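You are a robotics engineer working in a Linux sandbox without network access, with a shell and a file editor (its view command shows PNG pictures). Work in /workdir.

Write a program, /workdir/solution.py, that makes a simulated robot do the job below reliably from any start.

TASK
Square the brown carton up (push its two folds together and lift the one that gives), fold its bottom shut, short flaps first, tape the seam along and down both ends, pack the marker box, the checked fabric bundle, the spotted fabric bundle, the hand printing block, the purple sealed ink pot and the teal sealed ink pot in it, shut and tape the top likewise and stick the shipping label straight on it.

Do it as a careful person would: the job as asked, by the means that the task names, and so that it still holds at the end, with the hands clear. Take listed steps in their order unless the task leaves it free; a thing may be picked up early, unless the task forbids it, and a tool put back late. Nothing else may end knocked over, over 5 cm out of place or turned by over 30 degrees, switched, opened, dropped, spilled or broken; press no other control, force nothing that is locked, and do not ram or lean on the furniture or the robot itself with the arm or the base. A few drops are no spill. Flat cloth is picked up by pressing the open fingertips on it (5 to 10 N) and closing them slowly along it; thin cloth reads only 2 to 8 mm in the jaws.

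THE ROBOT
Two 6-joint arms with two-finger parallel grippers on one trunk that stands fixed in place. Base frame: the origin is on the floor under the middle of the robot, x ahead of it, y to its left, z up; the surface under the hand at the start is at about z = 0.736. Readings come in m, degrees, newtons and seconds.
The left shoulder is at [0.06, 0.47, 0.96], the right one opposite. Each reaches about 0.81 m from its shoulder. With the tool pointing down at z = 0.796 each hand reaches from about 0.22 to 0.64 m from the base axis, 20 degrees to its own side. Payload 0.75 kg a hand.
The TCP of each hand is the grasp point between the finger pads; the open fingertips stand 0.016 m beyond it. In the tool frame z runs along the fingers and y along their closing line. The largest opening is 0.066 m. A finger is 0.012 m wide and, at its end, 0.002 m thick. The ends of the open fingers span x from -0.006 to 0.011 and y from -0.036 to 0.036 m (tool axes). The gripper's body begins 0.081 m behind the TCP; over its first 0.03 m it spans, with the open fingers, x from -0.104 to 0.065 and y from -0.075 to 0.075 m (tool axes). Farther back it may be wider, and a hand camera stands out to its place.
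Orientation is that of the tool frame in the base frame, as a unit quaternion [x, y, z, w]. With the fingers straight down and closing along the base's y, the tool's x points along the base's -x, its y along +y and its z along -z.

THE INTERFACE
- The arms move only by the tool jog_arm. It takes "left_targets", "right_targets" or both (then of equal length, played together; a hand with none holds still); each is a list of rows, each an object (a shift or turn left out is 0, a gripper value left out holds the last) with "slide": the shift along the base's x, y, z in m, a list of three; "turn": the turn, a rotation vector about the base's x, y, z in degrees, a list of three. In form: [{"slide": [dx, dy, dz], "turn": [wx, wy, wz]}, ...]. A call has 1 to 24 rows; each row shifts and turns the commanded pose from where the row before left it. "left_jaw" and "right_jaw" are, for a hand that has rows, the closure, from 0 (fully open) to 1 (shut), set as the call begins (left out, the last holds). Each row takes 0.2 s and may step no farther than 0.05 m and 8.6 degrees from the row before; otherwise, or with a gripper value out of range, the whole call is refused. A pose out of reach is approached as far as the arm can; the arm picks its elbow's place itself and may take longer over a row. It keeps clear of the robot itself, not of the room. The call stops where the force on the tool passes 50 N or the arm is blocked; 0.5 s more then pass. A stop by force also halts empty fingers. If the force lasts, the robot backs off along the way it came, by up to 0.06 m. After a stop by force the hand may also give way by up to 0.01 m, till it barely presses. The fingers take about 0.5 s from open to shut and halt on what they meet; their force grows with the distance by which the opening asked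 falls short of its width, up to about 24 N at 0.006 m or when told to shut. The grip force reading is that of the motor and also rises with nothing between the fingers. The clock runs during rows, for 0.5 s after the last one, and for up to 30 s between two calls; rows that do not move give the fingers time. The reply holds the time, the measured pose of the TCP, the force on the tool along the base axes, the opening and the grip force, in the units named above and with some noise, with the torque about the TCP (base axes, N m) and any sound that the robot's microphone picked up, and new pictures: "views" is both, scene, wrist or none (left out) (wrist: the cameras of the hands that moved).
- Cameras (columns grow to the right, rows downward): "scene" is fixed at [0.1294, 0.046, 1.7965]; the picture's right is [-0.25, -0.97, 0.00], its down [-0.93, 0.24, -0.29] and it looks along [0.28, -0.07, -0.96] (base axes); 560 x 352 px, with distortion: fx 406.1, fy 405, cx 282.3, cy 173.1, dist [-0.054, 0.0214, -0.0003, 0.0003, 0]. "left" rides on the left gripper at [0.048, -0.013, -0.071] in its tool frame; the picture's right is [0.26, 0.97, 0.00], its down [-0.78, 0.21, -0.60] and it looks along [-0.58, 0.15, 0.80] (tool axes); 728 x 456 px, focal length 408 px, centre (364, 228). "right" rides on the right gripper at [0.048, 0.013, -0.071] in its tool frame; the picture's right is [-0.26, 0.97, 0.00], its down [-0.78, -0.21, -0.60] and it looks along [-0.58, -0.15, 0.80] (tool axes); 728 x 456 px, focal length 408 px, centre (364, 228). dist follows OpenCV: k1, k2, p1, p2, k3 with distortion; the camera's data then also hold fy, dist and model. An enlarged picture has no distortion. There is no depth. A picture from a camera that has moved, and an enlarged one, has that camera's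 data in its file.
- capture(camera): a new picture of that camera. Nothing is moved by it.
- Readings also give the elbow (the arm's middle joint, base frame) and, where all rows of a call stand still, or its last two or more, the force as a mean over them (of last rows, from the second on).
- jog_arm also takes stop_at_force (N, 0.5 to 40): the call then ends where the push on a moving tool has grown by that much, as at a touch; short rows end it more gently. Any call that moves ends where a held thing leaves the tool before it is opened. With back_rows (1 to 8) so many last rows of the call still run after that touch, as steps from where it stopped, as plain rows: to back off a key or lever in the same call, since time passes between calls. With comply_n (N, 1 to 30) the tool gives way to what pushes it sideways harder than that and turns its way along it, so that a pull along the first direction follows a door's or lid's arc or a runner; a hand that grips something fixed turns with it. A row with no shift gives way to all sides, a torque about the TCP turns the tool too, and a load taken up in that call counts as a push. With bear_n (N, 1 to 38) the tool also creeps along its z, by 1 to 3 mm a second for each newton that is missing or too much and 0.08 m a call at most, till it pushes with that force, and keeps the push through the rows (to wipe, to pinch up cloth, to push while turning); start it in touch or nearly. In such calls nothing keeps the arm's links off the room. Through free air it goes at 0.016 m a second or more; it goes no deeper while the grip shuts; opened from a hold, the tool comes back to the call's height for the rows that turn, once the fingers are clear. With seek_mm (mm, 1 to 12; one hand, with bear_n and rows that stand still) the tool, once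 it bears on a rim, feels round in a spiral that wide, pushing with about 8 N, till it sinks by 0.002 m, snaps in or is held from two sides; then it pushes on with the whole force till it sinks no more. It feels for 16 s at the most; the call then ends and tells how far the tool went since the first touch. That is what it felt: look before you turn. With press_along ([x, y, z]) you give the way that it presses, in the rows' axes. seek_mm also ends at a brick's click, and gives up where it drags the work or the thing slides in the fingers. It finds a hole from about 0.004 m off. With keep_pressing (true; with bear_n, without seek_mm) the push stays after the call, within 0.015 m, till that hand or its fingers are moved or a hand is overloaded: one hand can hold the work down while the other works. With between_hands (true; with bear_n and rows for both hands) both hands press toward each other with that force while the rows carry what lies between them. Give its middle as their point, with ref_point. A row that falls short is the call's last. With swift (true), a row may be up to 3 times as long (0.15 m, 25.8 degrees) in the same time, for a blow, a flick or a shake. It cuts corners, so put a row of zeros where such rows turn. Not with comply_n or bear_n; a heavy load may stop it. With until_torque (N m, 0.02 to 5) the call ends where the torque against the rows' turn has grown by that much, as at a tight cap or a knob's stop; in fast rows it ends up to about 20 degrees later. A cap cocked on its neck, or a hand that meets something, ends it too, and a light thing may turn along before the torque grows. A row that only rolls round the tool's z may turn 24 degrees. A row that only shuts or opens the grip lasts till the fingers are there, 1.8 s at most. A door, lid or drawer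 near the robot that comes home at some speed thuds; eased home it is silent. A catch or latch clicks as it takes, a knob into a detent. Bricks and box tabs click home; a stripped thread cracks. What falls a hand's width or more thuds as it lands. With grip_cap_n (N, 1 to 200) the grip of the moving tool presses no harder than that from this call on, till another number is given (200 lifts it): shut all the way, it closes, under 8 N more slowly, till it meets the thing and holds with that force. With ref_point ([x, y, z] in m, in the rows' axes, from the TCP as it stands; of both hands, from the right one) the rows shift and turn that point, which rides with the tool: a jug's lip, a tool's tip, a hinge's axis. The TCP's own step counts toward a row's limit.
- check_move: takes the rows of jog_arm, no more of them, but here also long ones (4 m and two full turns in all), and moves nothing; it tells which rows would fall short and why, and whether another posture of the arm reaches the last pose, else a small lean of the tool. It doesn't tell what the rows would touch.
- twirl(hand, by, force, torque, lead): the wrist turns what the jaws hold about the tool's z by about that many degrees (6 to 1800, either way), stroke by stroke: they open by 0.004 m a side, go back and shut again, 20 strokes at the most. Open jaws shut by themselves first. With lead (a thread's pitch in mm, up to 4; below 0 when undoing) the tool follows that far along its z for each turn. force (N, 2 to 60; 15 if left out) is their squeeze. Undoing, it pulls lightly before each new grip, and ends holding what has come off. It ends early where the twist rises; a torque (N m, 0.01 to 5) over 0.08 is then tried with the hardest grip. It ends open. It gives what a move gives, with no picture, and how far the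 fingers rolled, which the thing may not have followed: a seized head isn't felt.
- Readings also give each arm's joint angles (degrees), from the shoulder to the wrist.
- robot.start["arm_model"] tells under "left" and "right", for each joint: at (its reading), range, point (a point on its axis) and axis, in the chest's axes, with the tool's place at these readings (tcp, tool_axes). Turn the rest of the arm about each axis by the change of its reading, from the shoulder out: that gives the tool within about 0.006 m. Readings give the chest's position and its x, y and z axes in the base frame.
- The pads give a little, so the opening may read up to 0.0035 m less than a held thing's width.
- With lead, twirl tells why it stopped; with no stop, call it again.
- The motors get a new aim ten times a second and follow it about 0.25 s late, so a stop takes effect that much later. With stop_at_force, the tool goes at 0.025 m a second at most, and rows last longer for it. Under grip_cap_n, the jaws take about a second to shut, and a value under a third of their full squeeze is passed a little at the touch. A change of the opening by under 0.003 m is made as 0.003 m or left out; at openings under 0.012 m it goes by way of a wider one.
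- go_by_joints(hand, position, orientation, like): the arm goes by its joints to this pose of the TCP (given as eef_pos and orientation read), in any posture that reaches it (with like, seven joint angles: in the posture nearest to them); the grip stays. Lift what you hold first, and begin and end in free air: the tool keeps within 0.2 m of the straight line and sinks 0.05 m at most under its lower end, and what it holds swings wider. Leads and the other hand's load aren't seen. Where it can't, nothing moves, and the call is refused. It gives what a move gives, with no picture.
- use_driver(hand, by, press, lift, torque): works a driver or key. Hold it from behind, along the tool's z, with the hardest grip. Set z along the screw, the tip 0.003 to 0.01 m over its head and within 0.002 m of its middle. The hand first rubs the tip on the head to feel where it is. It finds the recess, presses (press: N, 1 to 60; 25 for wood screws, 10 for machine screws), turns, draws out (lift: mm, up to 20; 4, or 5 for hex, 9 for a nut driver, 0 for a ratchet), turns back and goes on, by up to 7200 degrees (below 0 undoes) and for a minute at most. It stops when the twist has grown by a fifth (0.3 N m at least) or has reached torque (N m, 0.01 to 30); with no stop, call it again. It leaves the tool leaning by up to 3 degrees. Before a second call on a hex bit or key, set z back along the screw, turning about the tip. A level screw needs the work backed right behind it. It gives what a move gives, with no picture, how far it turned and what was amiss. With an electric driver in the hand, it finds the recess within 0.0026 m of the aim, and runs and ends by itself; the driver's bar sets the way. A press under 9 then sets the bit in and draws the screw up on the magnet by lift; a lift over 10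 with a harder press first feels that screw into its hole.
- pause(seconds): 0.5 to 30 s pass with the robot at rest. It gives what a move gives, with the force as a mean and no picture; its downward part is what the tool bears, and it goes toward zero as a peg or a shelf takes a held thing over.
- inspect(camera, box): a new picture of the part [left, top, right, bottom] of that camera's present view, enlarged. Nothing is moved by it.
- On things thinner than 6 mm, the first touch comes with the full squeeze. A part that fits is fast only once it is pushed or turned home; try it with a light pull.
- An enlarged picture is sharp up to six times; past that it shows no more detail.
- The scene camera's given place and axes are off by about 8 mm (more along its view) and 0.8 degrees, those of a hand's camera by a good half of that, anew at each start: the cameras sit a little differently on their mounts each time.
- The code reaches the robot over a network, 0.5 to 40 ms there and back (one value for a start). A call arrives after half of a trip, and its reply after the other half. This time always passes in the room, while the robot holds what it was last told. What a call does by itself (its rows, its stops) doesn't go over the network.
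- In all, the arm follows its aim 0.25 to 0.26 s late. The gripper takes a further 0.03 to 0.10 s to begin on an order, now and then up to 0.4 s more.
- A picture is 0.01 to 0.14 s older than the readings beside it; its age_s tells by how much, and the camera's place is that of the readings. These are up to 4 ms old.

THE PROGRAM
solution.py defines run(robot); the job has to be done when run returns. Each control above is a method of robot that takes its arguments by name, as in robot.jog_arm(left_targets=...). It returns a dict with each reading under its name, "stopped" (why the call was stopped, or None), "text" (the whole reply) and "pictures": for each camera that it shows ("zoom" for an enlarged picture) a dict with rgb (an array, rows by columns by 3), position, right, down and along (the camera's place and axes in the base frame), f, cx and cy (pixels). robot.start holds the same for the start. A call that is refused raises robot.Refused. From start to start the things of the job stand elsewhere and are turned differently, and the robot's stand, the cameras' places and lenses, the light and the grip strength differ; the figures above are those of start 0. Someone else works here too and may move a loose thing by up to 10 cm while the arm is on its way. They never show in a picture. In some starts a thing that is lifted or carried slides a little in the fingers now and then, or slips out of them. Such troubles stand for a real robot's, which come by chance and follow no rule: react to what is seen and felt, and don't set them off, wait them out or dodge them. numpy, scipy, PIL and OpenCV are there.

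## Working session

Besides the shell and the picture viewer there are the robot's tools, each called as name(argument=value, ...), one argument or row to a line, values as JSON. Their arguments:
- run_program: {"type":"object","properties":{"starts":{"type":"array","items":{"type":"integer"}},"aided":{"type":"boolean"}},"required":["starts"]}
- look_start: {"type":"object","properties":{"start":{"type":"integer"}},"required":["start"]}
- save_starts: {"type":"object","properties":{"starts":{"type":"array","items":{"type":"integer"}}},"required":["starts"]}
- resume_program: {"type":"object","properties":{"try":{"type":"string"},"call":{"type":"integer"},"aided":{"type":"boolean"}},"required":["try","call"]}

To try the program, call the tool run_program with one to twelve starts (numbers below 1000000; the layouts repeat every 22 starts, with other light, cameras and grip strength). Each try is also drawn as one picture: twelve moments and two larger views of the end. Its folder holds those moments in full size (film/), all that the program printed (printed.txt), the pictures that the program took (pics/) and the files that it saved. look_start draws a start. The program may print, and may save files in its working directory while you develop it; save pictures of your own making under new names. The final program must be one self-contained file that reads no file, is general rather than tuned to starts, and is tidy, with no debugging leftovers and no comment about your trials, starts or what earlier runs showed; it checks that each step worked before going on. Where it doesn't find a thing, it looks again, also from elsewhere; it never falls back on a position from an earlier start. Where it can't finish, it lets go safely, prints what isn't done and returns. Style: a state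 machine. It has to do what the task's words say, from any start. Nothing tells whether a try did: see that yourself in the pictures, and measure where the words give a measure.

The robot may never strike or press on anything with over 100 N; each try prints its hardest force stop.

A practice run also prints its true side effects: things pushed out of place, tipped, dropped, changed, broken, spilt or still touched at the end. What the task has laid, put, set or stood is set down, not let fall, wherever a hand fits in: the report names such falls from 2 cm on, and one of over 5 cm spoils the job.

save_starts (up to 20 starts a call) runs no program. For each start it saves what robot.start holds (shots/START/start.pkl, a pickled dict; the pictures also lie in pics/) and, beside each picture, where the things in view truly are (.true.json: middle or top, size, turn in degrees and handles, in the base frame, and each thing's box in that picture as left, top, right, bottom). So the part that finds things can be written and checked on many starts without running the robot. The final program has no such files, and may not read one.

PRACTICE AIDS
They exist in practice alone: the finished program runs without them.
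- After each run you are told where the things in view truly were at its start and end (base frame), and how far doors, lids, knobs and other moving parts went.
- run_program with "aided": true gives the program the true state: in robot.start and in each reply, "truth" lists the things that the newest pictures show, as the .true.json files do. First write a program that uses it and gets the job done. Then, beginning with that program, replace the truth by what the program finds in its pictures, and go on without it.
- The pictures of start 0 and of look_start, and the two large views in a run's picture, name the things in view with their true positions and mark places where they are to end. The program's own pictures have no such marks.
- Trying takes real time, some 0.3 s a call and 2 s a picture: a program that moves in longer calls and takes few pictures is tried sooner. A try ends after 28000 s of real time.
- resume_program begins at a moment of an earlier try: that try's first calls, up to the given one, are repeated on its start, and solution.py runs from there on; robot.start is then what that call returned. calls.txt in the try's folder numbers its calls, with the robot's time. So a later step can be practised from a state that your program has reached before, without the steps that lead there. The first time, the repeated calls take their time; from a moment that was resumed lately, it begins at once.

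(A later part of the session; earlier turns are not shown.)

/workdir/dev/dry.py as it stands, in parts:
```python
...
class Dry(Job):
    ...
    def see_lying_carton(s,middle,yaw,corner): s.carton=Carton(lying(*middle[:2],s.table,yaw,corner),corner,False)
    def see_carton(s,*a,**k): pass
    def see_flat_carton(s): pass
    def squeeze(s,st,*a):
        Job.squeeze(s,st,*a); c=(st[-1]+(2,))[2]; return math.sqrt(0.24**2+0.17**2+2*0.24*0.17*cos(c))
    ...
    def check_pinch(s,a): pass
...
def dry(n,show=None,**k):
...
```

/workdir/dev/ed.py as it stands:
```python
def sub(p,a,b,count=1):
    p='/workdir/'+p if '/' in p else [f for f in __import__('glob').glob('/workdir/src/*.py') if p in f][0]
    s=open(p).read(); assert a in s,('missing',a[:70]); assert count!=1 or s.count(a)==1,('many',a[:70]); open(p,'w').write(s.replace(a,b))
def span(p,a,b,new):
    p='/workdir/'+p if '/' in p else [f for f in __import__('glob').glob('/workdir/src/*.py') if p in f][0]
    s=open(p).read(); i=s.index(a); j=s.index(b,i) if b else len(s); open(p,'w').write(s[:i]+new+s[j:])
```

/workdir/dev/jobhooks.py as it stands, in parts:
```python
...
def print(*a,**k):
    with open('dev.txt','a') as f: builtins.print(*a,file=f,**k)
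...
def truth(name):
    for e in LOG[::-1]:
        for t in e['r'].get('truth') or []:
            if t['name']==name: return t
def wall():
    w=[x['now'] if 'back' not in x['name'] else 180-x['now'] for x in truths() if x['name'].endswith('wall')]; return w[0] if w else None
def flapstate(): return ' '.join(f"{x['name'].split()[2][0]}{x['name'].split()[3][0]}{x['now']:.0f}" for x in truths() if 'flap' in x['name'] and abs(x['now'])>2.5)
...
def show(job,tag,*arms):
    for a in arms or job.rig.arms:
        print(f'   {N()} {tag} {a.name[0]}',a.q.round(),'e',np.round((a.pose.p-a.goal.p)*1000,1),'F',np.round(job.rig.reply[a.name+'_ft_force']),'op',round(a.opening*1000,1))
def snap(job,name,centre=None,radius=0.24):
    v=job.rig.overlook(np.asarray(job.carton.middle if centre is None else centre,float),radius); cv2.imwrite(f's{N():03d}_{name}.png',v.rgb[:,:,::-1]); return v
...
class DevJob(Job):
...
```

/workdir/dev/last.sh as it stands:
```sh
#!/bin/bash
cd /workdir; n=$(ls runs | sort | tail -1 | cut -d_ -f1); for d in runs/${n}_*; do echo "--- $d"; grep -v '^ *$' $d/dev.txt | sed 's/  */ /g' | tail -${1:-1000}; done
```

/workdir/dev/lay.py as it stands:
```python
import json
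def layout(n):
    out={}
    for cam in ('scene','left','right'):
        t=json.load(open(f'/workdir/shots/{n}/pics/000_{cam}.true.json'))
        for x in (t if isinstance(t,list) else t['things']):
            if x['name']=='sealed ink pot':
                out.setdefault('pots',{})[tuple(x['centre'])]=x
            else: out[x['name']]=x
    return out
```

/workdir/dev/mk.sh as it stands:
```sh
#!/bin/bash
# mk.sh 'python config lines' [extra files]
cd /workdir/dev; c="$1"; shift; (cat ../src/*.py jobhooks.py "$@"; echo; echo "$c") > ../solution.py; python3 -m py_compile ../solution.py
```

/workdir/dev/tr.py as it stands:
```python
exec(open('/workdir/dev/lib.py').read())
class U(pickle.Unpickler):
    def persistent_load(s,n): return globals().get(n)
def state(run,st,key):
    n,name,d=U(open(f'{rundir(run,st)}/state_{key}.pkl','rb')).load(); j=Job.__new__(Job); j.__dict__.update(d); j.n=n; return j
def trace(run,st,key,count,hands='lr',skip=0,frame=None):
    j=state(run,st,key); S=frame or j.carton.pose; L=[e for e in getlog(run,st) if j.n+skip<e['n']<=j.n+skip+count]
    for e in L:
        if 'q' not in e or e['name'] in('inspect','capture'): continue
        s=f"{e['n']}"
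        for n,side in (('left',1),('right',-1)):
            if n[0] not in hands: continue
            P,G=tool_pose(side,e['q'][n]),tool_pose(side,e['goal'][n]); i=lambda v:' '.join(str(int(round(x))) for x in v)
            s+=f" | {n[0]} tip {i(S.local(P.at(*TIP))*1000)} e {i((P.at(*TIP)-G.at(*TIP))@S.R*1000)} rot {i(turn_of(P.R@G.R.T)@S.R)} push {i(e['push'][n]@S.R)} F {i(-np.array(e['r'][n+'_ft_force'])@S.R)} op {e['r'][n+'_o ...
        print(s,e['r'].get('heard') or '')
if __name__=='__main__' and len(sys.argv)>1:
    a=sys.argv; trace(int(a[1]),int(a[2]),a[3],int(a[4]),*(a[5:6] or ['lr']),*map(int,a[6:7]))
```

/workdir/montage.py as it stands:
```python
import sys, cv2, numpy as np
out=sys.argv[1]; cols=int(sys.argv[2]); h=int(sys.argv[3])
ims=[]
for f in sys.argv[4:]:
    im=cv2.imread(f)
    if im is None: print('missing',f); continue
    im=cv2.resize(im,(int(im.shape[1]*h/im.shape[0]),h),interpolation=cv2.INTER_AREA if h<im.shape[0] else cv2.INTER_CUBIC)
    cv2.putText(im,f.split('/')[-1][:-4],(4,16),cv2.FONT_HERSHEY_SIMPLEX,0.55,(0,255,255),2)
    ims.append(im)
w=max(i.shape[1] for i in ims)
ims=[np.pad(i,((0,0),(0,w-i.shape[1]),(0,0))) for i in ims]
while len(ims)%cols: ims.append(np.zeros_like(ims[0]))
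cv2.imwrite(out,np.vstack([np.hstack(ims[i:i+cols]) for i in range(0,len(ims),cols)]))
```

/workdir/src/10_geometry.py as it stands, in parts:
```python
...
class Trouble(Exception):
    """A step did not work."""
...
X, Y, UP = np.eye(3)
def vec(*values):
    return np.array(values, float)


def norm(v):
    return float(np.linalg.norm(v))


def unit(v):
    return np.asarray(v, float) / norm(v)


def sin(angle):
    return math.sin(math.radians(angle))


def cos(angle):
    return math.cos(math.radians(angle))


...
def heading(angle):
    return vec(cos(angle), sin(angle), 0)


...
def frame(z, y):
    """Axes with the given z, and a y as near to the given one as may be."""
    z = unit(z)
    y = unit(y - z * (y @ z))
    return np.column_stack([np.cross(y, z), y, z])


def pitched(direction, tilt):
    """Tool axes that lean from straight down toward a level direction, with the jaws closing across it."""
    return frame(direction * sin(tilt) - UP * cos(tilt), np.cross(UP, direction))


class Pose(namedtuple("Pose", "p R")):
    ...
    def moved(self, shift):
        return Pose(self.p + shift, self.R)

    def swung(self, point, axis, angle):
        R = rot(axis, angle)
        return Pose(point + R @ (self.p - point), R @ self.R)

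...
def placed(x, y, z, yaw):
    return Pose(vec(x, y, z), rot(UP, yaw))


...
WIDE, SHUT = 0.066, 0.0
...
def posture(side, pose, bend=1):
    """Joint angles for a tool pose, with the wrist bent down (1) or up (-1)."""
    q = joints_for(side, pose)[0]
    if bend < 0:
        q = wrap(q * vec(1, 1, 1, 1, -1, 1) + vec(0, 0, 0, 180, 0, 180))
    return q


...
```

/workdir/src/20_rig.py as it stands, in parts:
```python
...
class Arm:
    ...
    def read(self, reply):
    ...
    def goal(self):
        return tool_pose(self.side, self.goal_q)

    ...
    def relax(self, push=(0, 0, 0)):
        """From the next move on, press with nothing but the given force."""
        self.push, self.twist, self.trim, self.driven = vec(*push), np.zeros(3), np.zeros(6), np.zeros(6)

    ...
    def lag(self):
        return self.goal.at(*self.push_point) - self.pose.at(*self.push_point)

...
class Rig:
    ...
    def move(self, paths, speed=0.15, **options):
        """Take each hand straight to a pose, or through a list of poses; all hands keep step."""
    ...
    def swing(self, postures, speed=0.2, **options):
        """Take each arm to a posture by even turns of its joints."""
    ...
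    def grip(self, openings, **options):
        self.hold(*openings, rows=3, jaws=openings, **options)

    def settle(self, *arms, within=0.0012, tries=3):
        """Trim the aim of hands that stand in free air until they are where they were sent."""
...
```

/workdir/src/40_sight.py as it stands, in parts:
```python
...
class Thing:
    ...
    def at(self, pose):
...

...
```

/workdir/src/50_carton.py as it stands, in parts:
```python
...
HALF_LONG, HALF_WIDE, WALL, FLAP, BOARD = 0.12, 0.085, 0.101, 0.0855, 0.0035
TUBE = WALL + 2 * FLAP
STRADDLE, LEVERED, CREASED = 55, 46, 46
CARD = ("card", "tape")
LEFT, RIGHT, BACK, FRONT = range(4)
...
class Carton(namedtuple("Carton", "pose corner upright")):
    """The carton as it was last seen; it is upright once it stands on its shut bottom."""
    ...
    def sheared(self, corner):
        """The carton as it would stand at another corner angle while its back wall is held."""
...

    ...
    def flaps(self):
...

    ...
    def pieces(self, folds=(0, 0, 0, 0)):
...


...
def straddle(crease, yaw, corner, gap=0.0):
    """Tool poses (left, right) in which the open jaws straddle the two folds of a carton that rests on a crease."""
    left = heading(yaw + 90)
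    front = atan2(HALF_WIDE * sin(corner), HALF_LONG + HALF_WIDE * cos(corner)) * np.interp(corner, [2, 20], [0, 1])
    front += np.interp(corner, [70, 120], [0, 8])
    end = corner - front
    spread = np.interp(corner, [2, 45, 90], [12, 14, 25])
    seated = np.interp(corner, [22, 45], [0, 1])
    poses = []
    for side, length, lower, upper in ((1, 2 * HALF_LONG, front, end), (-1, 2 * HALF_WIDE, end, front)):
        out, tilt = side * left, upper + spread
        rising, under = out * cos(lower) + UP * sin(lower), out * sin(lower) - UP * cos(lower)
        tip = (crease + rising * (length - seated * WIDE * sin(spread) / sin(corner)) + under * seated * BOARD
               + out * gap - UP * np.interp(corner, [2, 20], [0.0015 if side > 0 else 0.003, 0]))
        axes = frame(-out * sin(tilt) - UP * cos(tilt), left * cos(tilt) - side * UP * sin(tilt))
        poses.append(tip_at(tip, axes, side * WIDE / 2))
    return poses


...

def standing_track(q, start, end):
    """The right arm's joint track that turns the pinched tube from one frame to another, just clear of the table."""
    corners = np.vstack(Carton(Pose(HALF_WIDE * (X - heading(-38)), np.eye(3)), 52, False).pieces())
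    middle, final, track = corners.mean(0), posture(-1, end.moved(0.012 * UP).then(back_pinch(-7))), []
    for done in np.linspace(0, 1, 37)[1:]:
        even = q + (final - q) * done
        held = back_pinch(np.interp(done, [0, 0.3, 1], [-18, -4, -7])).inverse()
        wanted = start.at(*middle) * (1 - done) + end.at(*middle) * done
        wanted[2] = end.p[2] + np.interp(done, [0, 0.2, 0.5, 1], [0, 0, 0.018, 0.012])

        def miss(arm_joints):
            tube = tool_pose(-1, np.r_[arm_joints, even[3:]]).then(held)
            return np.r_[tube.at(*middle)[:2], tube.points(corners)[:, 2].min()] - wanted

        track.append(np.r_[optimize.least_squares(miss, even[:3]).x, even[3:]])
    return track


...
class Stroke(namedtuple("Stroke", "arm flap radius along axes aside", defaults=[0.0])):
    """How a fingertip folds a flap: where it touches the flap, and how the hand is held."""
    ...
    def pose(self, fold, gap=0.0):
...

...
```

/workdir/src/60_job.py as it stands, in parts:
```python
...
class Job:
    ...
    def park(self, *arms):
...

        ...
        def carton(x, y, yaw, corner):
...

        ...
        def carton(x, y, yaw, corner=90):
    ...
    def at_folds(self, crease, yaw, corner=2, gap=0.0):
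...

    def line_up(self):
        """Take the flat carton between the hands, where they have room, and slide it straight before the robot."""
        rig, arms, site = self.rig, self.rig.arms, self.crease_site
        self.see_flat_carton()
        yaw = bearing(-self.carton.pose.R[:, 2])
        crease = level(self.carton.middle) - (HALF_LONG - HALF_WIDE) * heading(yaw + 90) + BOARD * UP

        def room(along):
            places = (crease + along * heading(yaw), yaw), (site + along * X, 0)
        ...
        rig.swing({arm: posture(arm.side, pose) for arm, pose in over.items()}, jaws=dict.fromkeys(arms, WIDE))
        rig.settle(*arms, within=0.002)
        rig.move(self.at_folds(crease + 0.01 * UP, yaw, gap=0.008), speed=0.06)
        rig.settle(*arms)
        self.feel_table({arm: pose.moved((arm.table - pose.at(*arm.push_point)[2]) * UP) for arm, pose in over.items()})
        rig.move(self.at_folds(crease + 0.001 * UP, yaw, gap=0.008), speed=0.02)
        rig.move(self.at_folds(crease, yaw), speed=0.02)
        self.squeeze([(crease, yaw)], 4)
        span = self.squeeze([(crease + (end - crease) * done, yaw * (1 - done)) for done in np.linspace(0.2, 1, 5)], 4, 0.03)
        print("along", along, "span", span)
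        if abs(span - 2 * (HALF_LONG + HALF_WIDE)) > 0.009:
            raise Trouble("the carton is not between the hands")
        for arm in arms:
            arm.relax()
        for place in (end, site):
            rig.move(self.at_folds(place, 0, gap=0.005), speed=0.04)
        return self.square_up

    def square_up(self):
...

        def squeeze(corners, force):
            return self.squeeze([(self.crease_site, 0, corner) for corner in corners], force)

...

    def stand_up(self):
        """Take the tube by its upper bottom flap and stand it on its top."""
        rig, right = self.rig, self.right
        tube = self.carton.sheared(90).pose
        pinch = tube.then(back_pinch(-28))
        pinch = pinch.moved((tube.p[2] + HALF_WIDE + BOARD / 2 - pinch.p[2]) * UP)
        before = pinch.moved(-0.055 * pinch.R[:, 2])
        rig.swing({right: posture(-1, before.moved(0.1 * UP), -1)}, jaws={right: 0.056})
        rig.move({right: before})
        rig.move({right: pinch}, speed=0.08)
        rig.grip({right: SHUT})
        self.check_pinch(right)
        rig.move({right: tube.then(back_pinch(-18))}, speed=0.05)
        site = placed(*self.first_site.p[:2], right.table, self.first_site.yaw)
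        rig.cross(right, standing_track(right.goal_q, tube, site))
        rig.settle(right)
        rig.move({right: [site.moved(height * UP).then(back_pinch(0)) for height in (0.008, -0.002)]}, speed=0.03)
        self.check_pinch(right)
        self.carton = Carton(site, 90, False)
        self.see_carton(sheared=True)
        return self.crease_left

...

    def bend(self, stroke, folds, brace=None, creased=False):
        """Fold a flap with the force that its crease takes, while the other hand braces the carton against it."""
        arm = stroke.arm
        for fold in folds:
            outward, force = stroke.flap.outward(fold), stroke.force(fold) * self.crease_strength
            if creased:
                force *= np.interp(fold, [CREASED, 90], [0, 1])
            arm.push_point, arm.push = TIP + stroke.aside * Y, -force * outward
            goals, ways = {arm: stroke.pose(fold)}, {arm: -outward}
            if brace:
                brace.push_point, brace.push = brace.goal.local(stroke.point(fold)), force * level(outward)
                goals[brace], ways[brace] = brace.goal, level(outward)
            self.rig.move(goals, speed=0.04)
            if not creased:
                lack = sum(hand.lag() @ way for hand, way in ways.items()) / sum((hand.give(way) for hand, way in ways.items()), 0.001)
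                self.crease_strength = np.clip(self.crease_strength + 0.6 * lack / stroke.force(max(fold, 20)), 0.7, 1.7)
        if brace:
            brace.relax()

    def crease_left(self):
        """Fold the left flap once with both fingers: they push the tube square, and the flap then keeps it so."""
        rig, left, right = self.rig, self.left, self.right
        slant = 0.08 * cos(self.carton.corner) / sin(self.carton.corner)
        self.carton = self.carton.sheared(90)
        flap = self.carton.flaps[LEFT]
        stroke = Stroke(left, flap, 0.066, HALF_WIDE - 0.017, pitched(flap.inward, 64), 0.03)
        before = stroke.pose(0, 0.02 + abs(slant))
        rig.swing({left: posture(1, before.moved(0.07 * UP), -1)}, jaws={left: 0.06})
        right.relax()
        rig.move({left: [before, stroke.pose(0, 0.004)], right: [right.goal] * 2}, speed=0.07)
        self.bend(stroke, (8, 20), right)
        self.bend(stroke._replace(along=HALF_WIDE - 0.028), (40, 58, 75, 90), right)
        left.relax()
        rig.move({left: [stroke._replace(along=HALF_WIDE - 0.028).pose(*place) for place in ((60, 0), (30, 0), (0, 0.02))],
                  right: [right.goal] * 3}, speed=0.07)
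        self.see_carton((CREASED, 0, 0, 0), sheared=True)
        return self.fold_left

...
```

```bash
cd /workdir; cat > tmp/a.py <<'E'
exec(open('/workdir/dev/cv.py').read())
trace(76,3,'square_up',4,'lr',14,frame=placed(0.45,0,0.74,0))
trace(75,3,'square_up',4,'lr',14,frame=placed(0.45,0,0.74,0))
trace(76,17,'crease_left',12,'lr')
E
python3 tmp/a.py; ls runs/076_start3/film; python3 montage.py tmp/m.png 3 360 $(ls runs/076_start3/film/* | tail -4) runs/076_start3/s096* runs/076_start17/s126*
```

```text
91 | l tip 5 185 76 e 5 17 -4 rot 1 0 1 push 0 -6 0 F -10 -9 4 op 66.0 | r tip 11 -150 77 e 11 -17 0 rot -1 -1 -1 push 0 6 0 F -9 8 2 op 66.0 
92 | l tip 9 184 86 e 9 22 -4 rot 1 0 2 push 0 -5 0 F -7 -12 3 op 66.0 | r tip 15 -147 88 e 15 -21 3 rot -1 -1 -2 push 0 5 0 F -9 9 0 op 66.0 
93 | l tip 16 178 143 e 16 26 3 rot 0 0 3 push 0 -5 0 F 2 -19 -12 op 66.0 | r tip 18 -125 146 e 18 -19 16 rot 0 -1 -3 push 0 5 0 F 3 19 -18 op 65.9 
94 | l tip -3 112 197 e -3 -2 0 rot 0 0 0 push 0 -6 0 F 8 -7 -5 op 65.8 | r tip -7 -59 166 e -7 7 1 rot 0 0 1 push 0 6 0 F 9 8 -3 op 66.0 
92 | l tip 16 178 143 e 16 25 3 rot 0 0 3 push 0 -5 0 F 3 -19 -12 op 66.0 | r tip 17 -125 146 e 17 -18 16 rot 1 0 -3 push 0 5 0 F 4 19 -20 op 65.9 
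93 | l tip 21 135 218 e 21 21 21 rot -2 0 3 push 0 -6 0 F 7 -17 -18 op 62.5 | r tip 14 -67 196 e 14 -1 32 rot 4 0 -2 push 0 6 0 F 6 11 -22 op 62.8 
94 | l tip 15 184 89 e 15 22 -1 rot 0 0 3 push 0 -4 0 F 8 -16 -5 op 66.0 | r tip 20 -148 87 e 20 -23 1 rot 0 -1 -3 push 0 4 0 F 11 19 -6 op 66.0 
95 | l tip 0 233 115 e 0 0 0 rot 0 0 0 push 0 0 0 F -11 3 5 op 66.0 | r tip 2 -196 110 e 2 0 0 rot 0 0 0 push 0 0 0 F -11 -5 4 op 66.0 
114 | l tip 160 551 481 e -1 -2 2 rot 0 0 0 push 0 0 0 F 8 0 3 op 59.9 | r tip 79 -76 233 e 0 -1 2 rot 0 0 -1 push 0 0 0 F -4 -1 -4 op 2.6 
115 | l tip 189 364 471 e -1 0 1 rot 0 0 0 push 0 0 0 F 10 -1 2 op 59.9 | r tip 79 -76 233 e 0 -1 2 rot 0 0 -1 push 0 0 0 F -4 -1 -4 op 2.6 
116 | l tip 31 148 321 e 0 0 2 rot 0 0 0 push 0 0 0 F 11 -6 3 op 59.9 | r tip 79 -76 233 e 0 -1 2 rot 0 0 0 push 0 0 0 F -4 -1 -4 op 2.6 
117 | l tip 41 107 249 e 10 12 0 rot 0 0 1 push 0 0 0 F 8 -10 -2 op 59.9 | r tip 79 -76 232 e 0 -1 2 rot 0 0 0 push 0 0 0 F 7 4 2 op 2.6 
118 | l tip 44 93 252 e 14 12 3 rot 0 -1 2 push 0 -3 0 F 8 -12 -1 op 59.6 | r tip 76 -73 232 e -3 2 2 rot 0 -1 1 push 0 3 0 F 6 8 2 op 3.0 
119 | l tip 45 79 248 e 15 14 1 rot 0 0 2 push 0 -6 -2 F 7 -14 -4 op 59.6 | r tip 73 -71 232 e -5 4 2 rot 0 -1 2 push 0 6 0 F 6 7 1 op 3.3 
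120 | l tip 51 73 237 e 32 27 0 rot 0 0 4 push 0 -6 -5 F 1 -17 -8 op 59.6 | r tip 73 -73 231 e -6 2 1 rot 0 -1 3 push 0 6 0 F 7 11 2 op 3.3 
121 | l tip 51 59 228 e 31 27 4 rot -1 1 4 push 0 -5 -7 F 4 -20 -14 op 59.9 | r tip 74 -75 231 e -4 0 0 rot 0 -1 2 push 0 5 0 F 5 9 2 op 3.3 
122 | l tip 51 49 219 e 32 27 11 rot -1 2 5 push 0 -2 -8 F 7 -20 -19 op 59.9 | r tip 76 -76 231 e -3 -1 1 rot 0 -1 2 push 0 2 0 F 6 6 4 op 3.3 
123 | l tip 56 46 216 e 37 27 24 rot -2 3 5 push 0 0 -7 F 7 -19 -24 op 60.3 | r tip 78 -78 231 e -1 -3 0 rot 0 -1 2 push 0 0 0 F 6 4 3 op 3.3 
124 | l tip 20 111 249 e 1 0 0 rot 0 0 0 push 0 0 0 F -12 8 3 op 59.9 | r tip 75 -75 231 e -4 0 1 rot 0 0 1 push 0 0 0 F 5 3 2 op 2.6 
00_0s.png
01_14s.png
02_22s.png
03_35s.png
04_49s.png
05_57s.png
06_72s.png
07_79s.png
08_90s.png
09_101s.png
10_106s.png
11_118s.png
```

View /workdir/tmp/m.png

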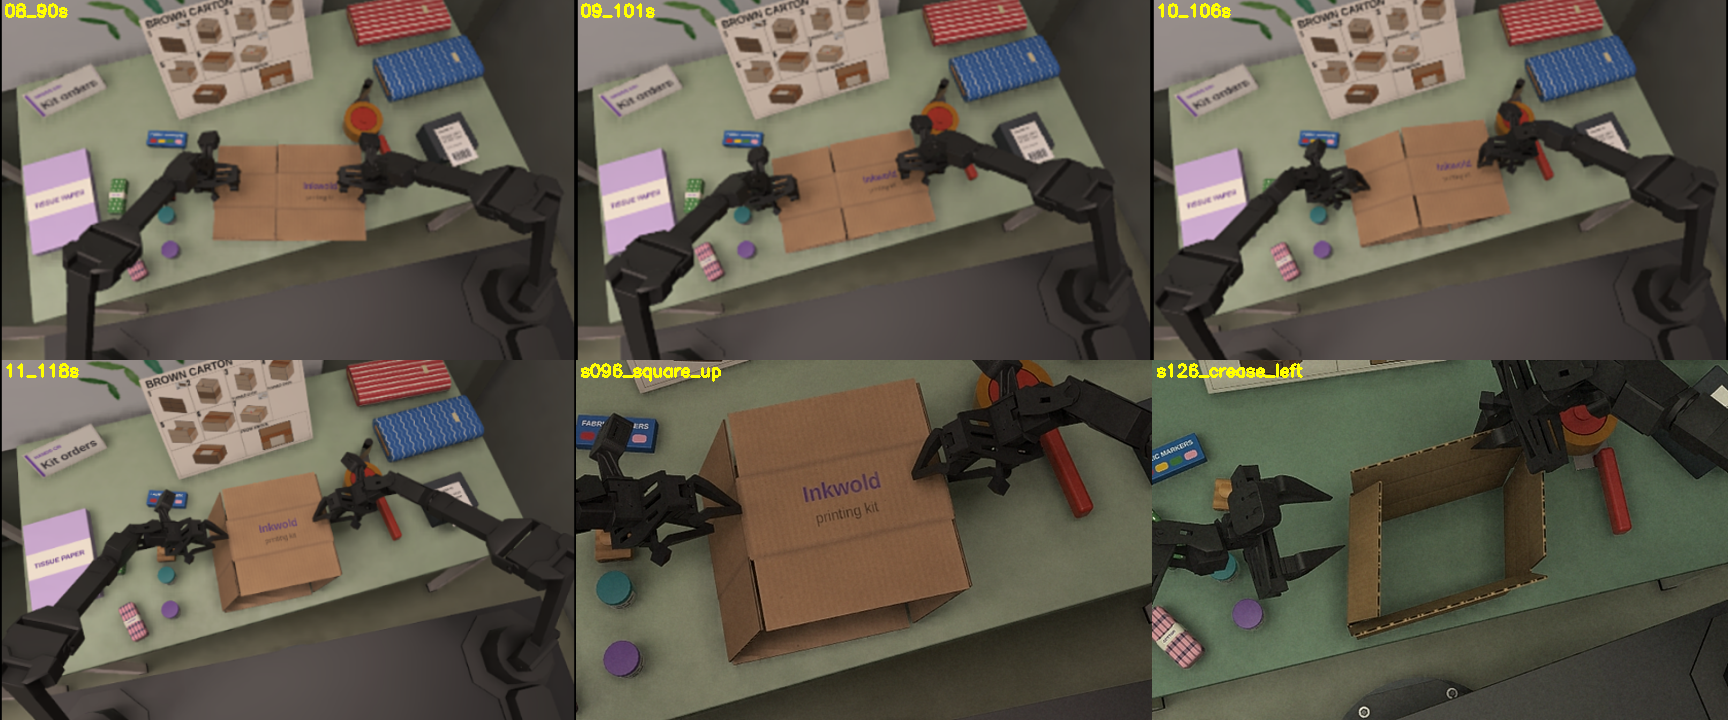

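```bash
cd /workdir; ls -d runs/07[2-4]*; grep -h -A3 "crease_left\|push_square\|fold_left" runs/073*/dev.txt runs/074*/dev.txt | sed 's/  */ /g' | cut -c1-130 | head -70; grep -A22 "def crease_left" $(ls -d runs/073* | head -1)/solution.py 2>/dev/null | head -30; ls $(ls -d runs/073* | head -1)
```

```text
runs/072_start3
runs/073_start10
runs/073_start13
runs/073_start3
runs/073_start4
runs/073_start9
runs/074_start3
== 126 fold_left t=166 k=1.20
 lb79
== 136 carry_over t=178 k=1.20
 card 0.91 table 0.026 140 seen [ 0.416 -0.053] 51 th 88/87 err [-0. -1. -1.] -1.2 t90 lb79
--
== 123 fold_left t=159 k=1.70
 lb76 bb-3
== 133 carry_over t=172 k=1.70
 card 0.91 table 0.041 137 seen [ 0.447 -0.093] 46 th 87/87 err [ 5. 1. -0.] 1.9 t89 lb76 bb-3
--
== 125 fold_left t=164 k=1.23
 lb77
== 135 carry_over t=177 k=1.23
 card 0.87 table 0.021 139 seen [ 0.414 -0.055] 52 th 88/87 err [-0. -4. -3.] 1.4 t89 lb77 fb-3
--
== 125 fold_left t=165 k=1.06
 lb80
== 135 carry_over t=177 k=1.06
 card 0.89 table 0.043 139 seen [ 0.408 -0.045] 49 th 88/88 err [-4. -1. 1.] -1.2 t89 lb80
calls.txt
dev.txt
film
film.png
log.pkl
pics
printed.txt
s043_get_ready.png
s060_take_stock.png
s075_line_up.png
s099_square_up.png
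s115_stand_up.png
s126_hold_square.png
s136_fold_left.png
s141_carry_over.png
s150_fold_right.png
s153_fold_front.png
solution.py
state_carry_over.pkl
state_end.pkl
state_fold_front.pkl
state_fold_left.pkl
state_fold_right.pkl
state_get_ready.pkl
state_hold_square.pkl
state_line_up.pkl
state_square_up.pkl
state_stand_up.pkl
state_take_stock.pkl
views.pkl
```

```bash
cd /workdir; sed -n '/def hold_square/,/def carry_over/p' runs/073_start3/solution.py | head -50; for s in 3 4 9 10 13; do sed -n '/hold_square t/,+2p' runs/073_start$s/dev.txt| sed 's/  */ /g' | cut -c1-130; done; cat runs/074*/dev.txt | sed 's/  */ /g' | cut -c1-130 | head -30; python3 dev/tr.py 73 3 hold_square 9;  python3 dev/tr.py 73 13 hold_square 9
```

```text
    def hold_square(self):
        """Push the leaning tube square and crease the left flap, which then keeps it so."""
        rig, left, right = self.rig, self.left, self.right
        square = self.carton.sheared(90)
        flap, post = square.flaps[LEFT], square.pose.at(HALF_WIDE, HALF_LONG, 0)
        stroke = Stroke(left, flap, 0.057, 0.034, rot(flap.outward(20), 10) @ pitched(flap.inward, 46))
        arm = stroke.pose(0).at(0, -0.026, TIP[2]) - post
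        sweep = [stroke.pose(0).moved(rot(UP, corner - 90) @ arm - arm) for corner in range(0, 91, 15)]
        rig.swing({left: posture(1, sweep[0].moved(0.07 * UP))}, jaws={left: 0.05})
        right.relax()
        rig.move({left: sweep, right: [right.goal] * len(sweep)}, speed=0.07)
        self.bend(stroke, range(14, 85, 14), right)
        left.relax()
        rig.move({left: [stroke.pose(60), stroke.pose(30), stroke.pose(10, 0.03)], right: [right.goal] * 3}, speed=0.06)
        self.carton = square
        self.see_carton((47, 0, 0, 0), sheared=True)
        if self.carton.corner < 80:
            raise Trouble("the carton does not stay square")
        return self.fold_left

    def fold_left(self):
        """Shut the left flap with one finger, the jaws astride the back flap, and then pinch that flap."""
        rig, left, right = self.rig, self.left, self.right
        flap = self.carton.flaps[LEFT]
        stroke = Stroke(left, flap, 0.046, HALF_WIDE + BOARD / 2 - 0.026, pitched(-self.carton.pose.R[:, 1], 41), -0.026)
        rig.move({left: stroke.pose(0, 0.02)}, jaws={left: 0.05})
        rig.move({left: [stroke.pose(15), stroke.pose(35)]}, speed=0.06)
        self.bend(stroke, (55, 72, 89), right, creased=True)
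        left.relax(-4 * UP)
        rig.hold(left, right)
        rig.grip({left: SHUT})
        self.check_pinch(left)
        rig.grip({right: 0.046})
        rig.move({right: [right.goal.moved(self.carton.pose.R @ shift) for shift in (vec(0, -0.035, 0.06), vec(-0.03, -0.1, 0.07))]}, speed=0.08)
        return self.carry_over

    def carry_over(self):
== 111 hold_square t=146 k=1.25
 card 0.82 table 0.091 121 seen [ 0.398 -0.087] 14 th 86/86 err [ 2. 1. -0.] -1.0 t90 bb-3 lb17
hold_square: the carton is not as it should be
== 114 hold_square t=149 k=1.25
 card 0.91 table 0.010 124 seen [ 0.39 -0.071] 13 th 86/86 err [-1. 0. -2.] -0.2 t90 bb-3 lb47
 bb-3 lb47
== 114 hold_square t=149 k=1.25
 card 0.87 table 0.037 124 seen [ 0.407 -0.098] 12 th 87/88 err [-4. -0. -1.] -1.0 t90 bb-3 lb43
 bb-3 lb43
== 115 hold_square t=150 k=1.25
 card 0.91 table 0.018 125 seen [ 0.39 -0.094] 12 th 86/86 err [ 1. -1. -1.] -1.2 t90 bb-3 lb49
 bb-3 lb49
== 112 hold_square t=144 k=1.25
 card 0.83 table 0.033 122 seen [ 0.418 -0.108] 14 th 84/85 err [7. 4. 5.] 1.5 t88 bb-4 lb44
 bb-4 lb44
== 111 hold_square t=146 k=1.25
 card 0.82 table 0.077 119 seen [ 0.398 -0.076] 12 th 80/81 err [ 1. 3. -1.] -0.6 t90 lb4
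hold_square: the carton is not as it should be
 lb4
end 120
112 | l tip 104 162 309 e -1 1 -1 rot 0 0 0 push 0 0 0 F 9 -8 3 op 50.1 | r tip 85 -72 235 e 1 -4 7 rot 0 -1 0 push 0 0 0 F -18 -4 -5 op 2.6 
113 | l tip 27 91 241 e 2 2 1 rot 0 0 0 push 0 0 0 F 7 -11 0 op 50.1 | r tip 85 -72 235 e 2 -4 6 rot 0 -1 0 push 0 0 0 F 11 5 2 op 2.6 
114 | l tip 26 75 241 e 1 1 1 rot 0 0 1 push 0 -5 -1 F 7 -14 -1 op 50.1 | r tip 86 -72 235 e 3 -4 6 rot 0 -1 -1 push 0 5 0 F -12 3 -8 op 2.6 
115 | l tip 27 62 235 e 2 2 -1 rot 0 0 1 push 0 -6 -3 F 8 -18 -3 op 49.7 | r tip 88 -74 234 e 4 -6 6 rot 0 0 -2 push 0 6 0 F 2 9 2 op 2.9 
116 | l tip 34 49 233 e 9 3 5 rot 0 0 1 push 0 -6 -5 F 7 -22 -9 op 49.4 | r tip 92 -84 234 e 8 -15 5 rot 0 0 -3 push 0 6 0 F 5 12 4 op 2.9 
117 | l tip 37 41 230 e 12 4 11 rot -1 -1 1 push 0 -6 -8 F 9 -26 -16 op 48.9 | r tip 94 -87 233 e 10 -19 4 rot 0 0 -4 push 0 6 0 F 15 15 7 op 3.2 
118 | l tip 39 36 228 e 15 6 20 rot -2 -1 1 push 0 -3 -9 F 11 -28 -23 op 48.8 | r tip 96 -91 232 e 12 -23 4 rot 0 0 -4 push 0 3 0 F -2 9 2 op 3.2 
119 | l tip 42 30 226 e 17 5 30 rot -3 -2 1 push 0 -1 -9 F 13 -31 -26 op 48.6 | r tip 98 -96 232 e 14 -28 3 rot 0 0 -5 push 0 1 0 F 7 9 4 op 3.4 
120 | l tip 22 108 246 e -3 0 0 rot 0 0 0 push 0 0 0 F -7 11 2 op 50.1 | r tip 83 -68 233 e 0 0 4 rot 0 -1 0 push 0 0 0 F 2 -1 0 op 2.6 
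113 | l tip 102 161 310 e -3 1 0 rot 0 0 0 push 0 0 0 F 8 -8 3 op 49.9 | r tip 78 -78 235 e 0 1 8 rot 1 -1 0 push 0 0 0 F -20 -2 -6 op 2.3 
114 | l tip 26 90 241 e 2 1 1 rot 0 0 0 push 0 0 0 F 7 -12 0 op 49.9 | r tip 78 -79 235 e 0 0 7 rot 0 -1 1 push 0 0 0 F -9 0 -4 op 2.7 
115 | l tip 23 72 239 e -1 -1 -1 rot 0 0 0 push 0 -5 -1 F 7 -16 1 op 49.9 | r tip 78 -79 234 e 1 0 6 rot 0 -1 0 push 0 5 0 F -2 5 -1 op 2.7 
116 | l tip 24 60 233 e 0 1 -2 rot 0 0 0 push 0 -5 -3 F 6 -16 0 op 49.9 | r tip 78 -79 234 e 1 0 6 rot 0 -1 0 push 0 5 0 F -3 4 -2 op 2.7 
117 | l tip 29 49 228 e 5 3 0 rot 0 0 1 push 0 -5 -4 F 5 -19 -5 op 49.9 | r tip 79 -82 233 e 2 -3 5 rot 0 0 -1 push 0 5 0 F -7 5 -3 op 2.3 
118 | l tip 37 40 227 e 12 4 9 rot -1 -1 1 push 0 -4 -6 F 5 -19 -13 op 49.5 | r tip 83 -91 233 e 5 -11 6 rot 0 0 -2 push 0 4 0 F 0 7 -1 op 2.3 
119 | l tip 42 33 227 e 17 4 18 rot -2 -2 1 push 0 -3 -9 F 7 -24 -20 op 49.5 | r tip 85 -96 233 e 7 -17 6 rot 0 0 -3 push 0 3 0 F 6 7 2 op 2.3 
120 | l tip 31 25 195 e 7 0 -1 rot 0 -2 -1 push 0 -1 -9 F 2 -7 -12 op 49.9 | r tip 83 -93 233 e 5 -14 5 rot 0 0 -2 push 0 1 0 F -2 4 -2 op 2.7 
121 | l tip 23 105 245 e -1 -2 -1 rot 0 0 0 push 0 0 0 F -7 13 2 op 49.9 | r tip 78 -80 233 e 1 -1 6 rot 0 -1 0 push 0 0 0 F -3 0 -4 op 2.3 
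```

```bash
cd /workdir; cat > dev/x.py <<'E'

def xp(self):
    rig, left, right = self.rig, self.left, self.right
    square = self.carton.sheared(90)
    flap, back = square.flaps[LEFT], square.flaps[BACK]
    stroke = Stroke(left, flap, 0.03, -0.02, pitched(flap.inward, STRADDLE))
    def st(tag):
        snap(self,tag); t=truth('brown carton'); print(tag,'th',wall(),'tilt',t['tilt'],'z',t['foot_top_z'],flapstate()); show(self,'')
    rig.swing({left: posture(1, stroke.pose(0,0.08).moved(0.07 * UP), -1)}, jaws={left: SHUT})
    held=right.goal
    st('start')
    for name,bend,lift,down in (('a',0,0,0),('b',-4,0.003,0),('c',-4,0.003,4)):
        rig.move({left: stroke.pose(0,0.08),right:held.swung(back.hinge,back.axis,bend).moved(lift*UP)}, speed=0.07)
        rig.move({left: stroke.pose(0,0.0)}, speed=0.05); st(name+'push')
        rig.move({right:held.swung(back.hinge,back.axis,down)}, speed=0.03)
        rig.move({left: stroke.pose(0,0.08)}, speed=0.05); st(name+'free')
DevJob.xp=xp
E
dev/mk.sh "RESUME=('076_start17','crease_left','xp')" x.py
```

```text
(no output)
```

resume_program(
  try="076_start17",
  call=113,
  aided=true,
)

```text
start 17: the program ran to its end; ended at 179 s after 23 calls; force stops 0; side effects: kit carton back bottom is still touched; picture: runs/077_start17/film.png
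truly, at the start (base frame, m): brown carton middle [0.421, -0.04, 0.736], turned -84.0 degrees; marker box middle [0.666, 0.229, 0.744], turned -85.0 degrees; brown carton inside top [0.377, -0.045, 0.823], turned -84.0 degrees; checked fabric bundle middle [0.398, 0.3, 0.75], turned -62.0 degrees; spotted fabric bundle middle [0.549, 0.275, 0.75], turned -67.0 degrees; hand printing block middle [0.58, 0.154, 0.756], turned -113.0 degrees; sealed ink pot middle [0.391, 0.181, 0.755], turned -66.0 degrees; sealed ink pot middle [0.472, 0.196, 0.755], turned -102.0 degrees; shipping label middle [0.41, -0.586, 0.809], turned -67.0 degrees; brown carton front bottom flap middle [0.328, -0.051, 0.736], turned to 0.0 degrees (shut 90.0, open 0.0); brown carton left bottom flap middle [0.328, -0.015, 0.743], turned to 0.0 degrees (shut 90.0, open 0.0); brown carton back bottom flap middle [0.347, -0.22, 0.746], turned to 0.0 degrees (shut 90.0, open 0.0); brown carton left wall middle [0.418, -0.005, 0.743], turned to 2.0 degrees (shut 90.0, open 0.0); brown carton back wall middle [0.44, -0.209, 0.746], turned to 178.0 degrees (shut 90.0, open 0.0); brown carton left top flap middle [0.507, 0.004, 0.743], turned to 0.0 degrees (shut 90.0, open 0.0); brown carton front top flap middle [0.515, -0.03, 0.736], turned to 0.0 degrees (shut 90.0, open 0.0)
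truly, at the end (base frame, m): brown carton middle [0.299, -0.107, 0.871], turned -93.0 degrees; marker box middle [0.666, 0.229, 0.744], turned -85.0 degrees; brown carton inside top [0.385, -0.112, 0.916], turned -93.0 degrees; checked fabric bundle middle [0.398, 0.3, 0.75], turned -62.0 degrees; spotted fabric bundle middle [0.549, 0.275, 0.75], turned -67.0 degrees; hand printing block middle [0.58, 0.154, 0.756], turned -113.0 degrees; sealed ink pot middle [0.391, 0.181, 0.755], turned -66.0 degrees; sealed ink pot middle [0.472, 0.196, 0.755], turned -102.0 degrees; shipping label middle [0.41, -0.586, 0.809], turned -67.0 degrees; brown carton back bottom flap middle [0.467, -0.135, 0.966], turned to 2.3 degrees (shut 90.0, open 0.0); brown carton left bottom flap middle [0.39, 0.0, 0.962], turned to 1.4 degrees (shut 90.0, open 0.0); brown carton right bottom flap middle [0.376, -0.242, 0.962], turned to 0.0 degrees (shut 90.0, open 0.0); brown carton back wall middle [0.47, -0.135, 0.873], turned to 96.2 degrees (shut 90.0, open 0.0); brown carton left wall middle [0.392, 0.001, 0.872], turned to 83.8 degrees (shut 90.0, open 0.0); brown carton right wall middle [0.377, -0.242, 0.872], turned to 83.8 degrees (shut 90.0, open 0.0); brown carton front bottom flap middle [0.297, -0.107, 0.964], turned to -0.0 degrees (shut 90.0, open 0.0)
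truly, parts that move: brown carton front bottom flap turns from 90 (shut) to 0 (open) degrees: 0 at the start, 0 to 0 on the way, -0 at the end; brown carton left bottom flap turns from 90 (shut) to 0 (open) degrees: 0 at the start, 0 to 4.8 on the way, 1.4 at the end; brown carton back bottom flap turns from 90 (shut) to 0 (open) degrees: 0 at the start, -14.9 to 2.3 on the way, 2.3 at the end; brown carton left wall turns from 90 (shut) to 0 (open) degrees: 2 at the start, 2 to 123.2 on the way, 83.8 at the end; brown carton back wall turns from 90 (shut) to 0 (open) degrees: 178 at the start, 56.8 to 178 on the way, 96.2 at the end; brown carton left top flap turns from 90 (shut) to 0 (open) degrees: 0 at the start, 0 to 0.1 on the way, 0.1 at the end; brown carton front top flap turns from 90 (shut) to 0 (open) degrees: 0 at the start, 0 to 2.1 on the way, 1.3 at the end; brown carton back top flap turns from 90 (shut) to 0 (open) degrees: 0 at the start, -0.4 to 0 on the way, -0.4 at the end
```

```bash
cd /workdir; dev/last.sh
```

```text
--- runs/077_start17
== 113 xp t=150 k=1.25
start th 66.0 tilt 90 z [0.82, 0.922] 
 117 l [ 33. 11. 98. -119. -56. 88.] e [0.3 0.5 1. ] F [-9. 5. -2.] op 0.0
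 117 r [ 24. 18. 87. 30. 63. 108.] e [ 0.3 -1.1 2. ] F [5. 0. 4.] op 2.6
apush th 80.2 tilt 90 z [0.82, 0.922] lb5
 120 l [ 41. 24. 93. -114. -46. 85.] e [6.9 6.6 0.7] F [-6. 11. 1.] op 0.0
 120 r [ 25. 18. 87. 30. 63. 106.] e [-1.1 -0.3 1.6] F [ 2. -0. 3.] op 2.6
afree th 80.5 tilt 90 z [0.82, 0.921] 
 123 l [ 33. 17. 105. -111. -51. 75.] e [-0.5 0.5 -0. ] F [10. -6. -4.] op 0.0
 123 r [ 25. 18. 87. 30. 63. 107.] e [-1. -0.6 1.5] F [2. 0. 4.] op 2.6
bpush th 84.9 tilt 90 z [0.82, 0.923] bb-4
 126 l [ 41. 24. 93. -114. -46. 85.] e [4.2 2.7 0. ] F [-7. 8. 2.] op 0.0
 126 r [ 24. 20. 83. 30. 68. 109.] e [-1.3 -1.8 0.5] F [-11. -7. -4.] op 2.6
bfree th 85.4 tilt 90 z [0.82, 0.921] 
 129 l [ 33. 17. 104. -111. -51. 75.] e [-0.1 -0.3 -0.1] F [10. -9. -4.] op 0.0
 129 r [ 24. 18. 87. 29. 63. 108.] e [ 1.1 -2.3 1. ] F [14. 4. 1.] op 2.6
cpush th 83.4 tilt 89 z [0.82, 0.921] bb-4
 132 l [ 41. 24. 94. -113. -46. 84.] e [3.1 5.4 0.4] F [-7. 9. 1.] op 0.0
 132 r [ 24. 21. 83. 30. 68. 109.] e [-0.8 -1.5 0.1] F [-13. -6. -3.] op 2.6
cfree th 83.8 tilt 89 z [0.82, 0.921] 
 135 l [ 33. 17. 105. -111. -51. 75.] e [-2. -0.3 0.5] F [ 8. -6. -4.] op 0.0
 135 r [ 26. 15. 91. 28. 58. 107.] e [ 0.2 -1.9 2.7] F [14. 5. 2.] op 2.6
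end 136
```

```bash
cd /workdir; cat > tmp/e.py <<'E'
exec(open('/workdir/dev/ed.py').read())
span('50_carton','    seated = np.interp','        axes = frame(-out','''    poses = []
    for side, length, lower, upper in ((1, 2 * HALF_LONG, front, end), (-1, 2 * HALF_WIDE, end, front)):
        out, tilt = side * left, upper + spread
        fold = crease + length * (out * cos(lower) + UP * sin(lower))
        tip = fold + out * gap - UP * np.interp(corner, [2, 20], [0.0015 if side > 0 else 0.003, 0])
''')
span('50_carton','def standing_track','    middle, final','''def standing_track(q, start, end, corner):
    """The right arm's joint track that turns the pinched tube from one frame to another, just clear of the table."""
    corners = np.vstack(Carton(placed(0, 0, 0, 0), 90, False).sheared(corner).pieces())
''')
span('60_job','    def squeeze(','    def line_up','''    def squeeze(self, stations, force, seat=0, speed=0.06):
        """Push the folds together, and toward the crease that the carton rests on, while the hands go through
        stations (crease, yaw, corner); gives their distance."""
        arms, poses = self.rig.arms, [self.at_folds(*station) for station in stations]
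        crease, yaw = stations[-1][:2]
        for arm in arms:
            down_the_wall = unit(crease + arm.table * UP - poses[-1][arm].at(*arm.push_point))
            arm.push = seat * down_the_wall - arm.side * force * heading(yaw + 90)
        self.rig.move({arm: [pose[arm] for pose in poses] for arm in arms}, speed=speed)
        return norm(np.subtract(*(arm.pose.at(*arm.push_point) for arm in arms)))

''')
sub('60_job','5)], 4, 0.03)\n        print("along", along, "span", span)','5)], 4, speed=0.03)')
span('60_job','        def squeeze(corners, force):','    def stand_up','''        def squeeze(corners, force, seat=0):
            return self.squeeze([(self.crease_site, 0, corner) for corner in corners], force, seat)

        rig.settle(*arms)
        flat, extra = [squeeze([2], force) for force in (0, 6, 13)][-1], 0
        for corner, force in ((2, 19), (5, 19), (7, 19), (10, 19), (14, 16), (18, 13), (22, 10)):
            yielded = 0.05 * math.radians(corner) ** 2
            while flat - squeeze([corner], force + extra) < 0.6 * yielded - 0.0008 and corner > 10:
                extra += 3
                if extra > 9:
                    raise Trouble("the folds do not give")
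        squeeze([30, 38], 5 + extra / 2, 5)
        squeeze([50, 62, 75], 2, 8)
        squeeze(range(78, 124, 9), 2, 8)
        if all(arm.lag() @ unit(arm.push) > -0.008 for arm in arms):
            squeeze(range(120, 49, -14), 1, 8)
        for arm in arms:
            arm.relax()
        rig.move({arm: [arm.goal.moved(vec(0, 0.02 * arm.side, 0)), arm.goal.moved(vec(0, 0.06 * arm.side, 0.025))] for arm in arms}, speed=0.05)
        rig.move({arm: arm.goal.moved(0.13 * UP) for arm in arms})
        self.park(*arms)
        self.see_lying_carton(self.crease_site + vec(0, 0.05, self.table + 0.05), 0, 33)
        return self.stand_up

''')
sub('60_job','standing_track(right.goal_q, tube, site)','standing_track(right.goal_q, tube, site, min(self.carton.corner + 16, 90))')
span('60_job','    def crease_left(self):','        rig.grip({right: 0.046})','''    def push_square(self):
        """Push the standing tube square while its front is lifted; put down again, it stays so."""
        rig, left, right = self.rig, self.left, self.right
        square, resting = self.carton.sheared(90), right.goal
        flap, back = square.flaps[LEFT], square.flaps[BACK]
        stroke, lever, depth = Stroke(left, flap, 0.03, -0.02, pitched(flap.inward, STRADDLE)), HALF_WIDE + 0.02, 0.007
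        gap = 0.025 + lever * max(cos(self.carton.corner) / sin(self.carton.corner), 0)
        rig.swing({left: posture(1, stroke.pose(0, gap).moved(0.08 * UP), -1)}, jaws={left: SHUT})
        for _ in range(4):
            rig.move({left: stroke.pose(0, gap), right: resting.swung(back.hinge, back.axis, -4).moved(0.003 * UP)}, speed=0.08)
            rig.move({left: stroke.pose(0, -depth)}, speed=0.05)
            rig.move({right: resting}, speed=0.03)
            gap = 0.025
            rig.move({left: stroke.pose(0, gap)}, speed=0.08)
            self.see_carton(sheared=True)
            if abs(self.carton.corner - 90) < 2.5:
                return self.fold_left
            depth += lever * sin(90 - self.carton.corner)
        raise Trouble("the carton does not stay square")

    def fold_left(self):
        """Shut the left flap with one finger, the jaws astride the back flap, and then pinch that flap."""
        rig, left, right = self.rig, self.left, self.right
        self.carton = self.carton.sheared(90)
        flap = self.carton.flaps[LEFT]
        stroke = Stroke(left, flap, 0.05, HALF_WIDE - 0.022, pitched(flap.inward, STRADDLE), -0.022)
        rig.move({left: stroke.pose(0, 0.02)}, jaws={left: 0.044}, speed=0.08)
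        rig.settle(left)
        self.bend(stroke, (0, 15, 30, 45, 60, 75), right)
        rig.move({left: stroke.pose(79), right: right.goal}, speed=0.04)
        rig.settle(left, within=0.002)
        rig.grip({left: SHUT})
        self.check_pinch(left)
''')
sub('60_job','return self.crease_left','return self.push_square')
sub('50_carton','STRADDLE, LEVERED, CREASED = 55, 46, 46','STRADDLE, LEVERED = 55, 46')
sub('60_job','\n            if creased:\n                force *= np.interp(fold, [CREASED, 90], [0, 1])','')
sub('60_job',', brace=None, creased=False):',', brace=None):')
sub('60_job','''            if not creased:
                lack =''','''            lack =''')
sub('60_job','                self.crease_strength = np.clip','            self.crease_strength = np.clip')
E
python3 tmp/e.py; dev/mk.sh "SNAPS='all'"; python3 - <<'E'
exec(open('/workdir/dev/dry.py').read())
dry(3,('push_square','fold_left'))
E
```

```text
Traceback (most recent call last):
  File "<stdin>", line 2, in <module>
  File "<string>", line 48, in dry
  File "<string>", line 1217, in line_up
TypeError: Dry.squeeze() got an unexpected keyword argument 'speed'
```

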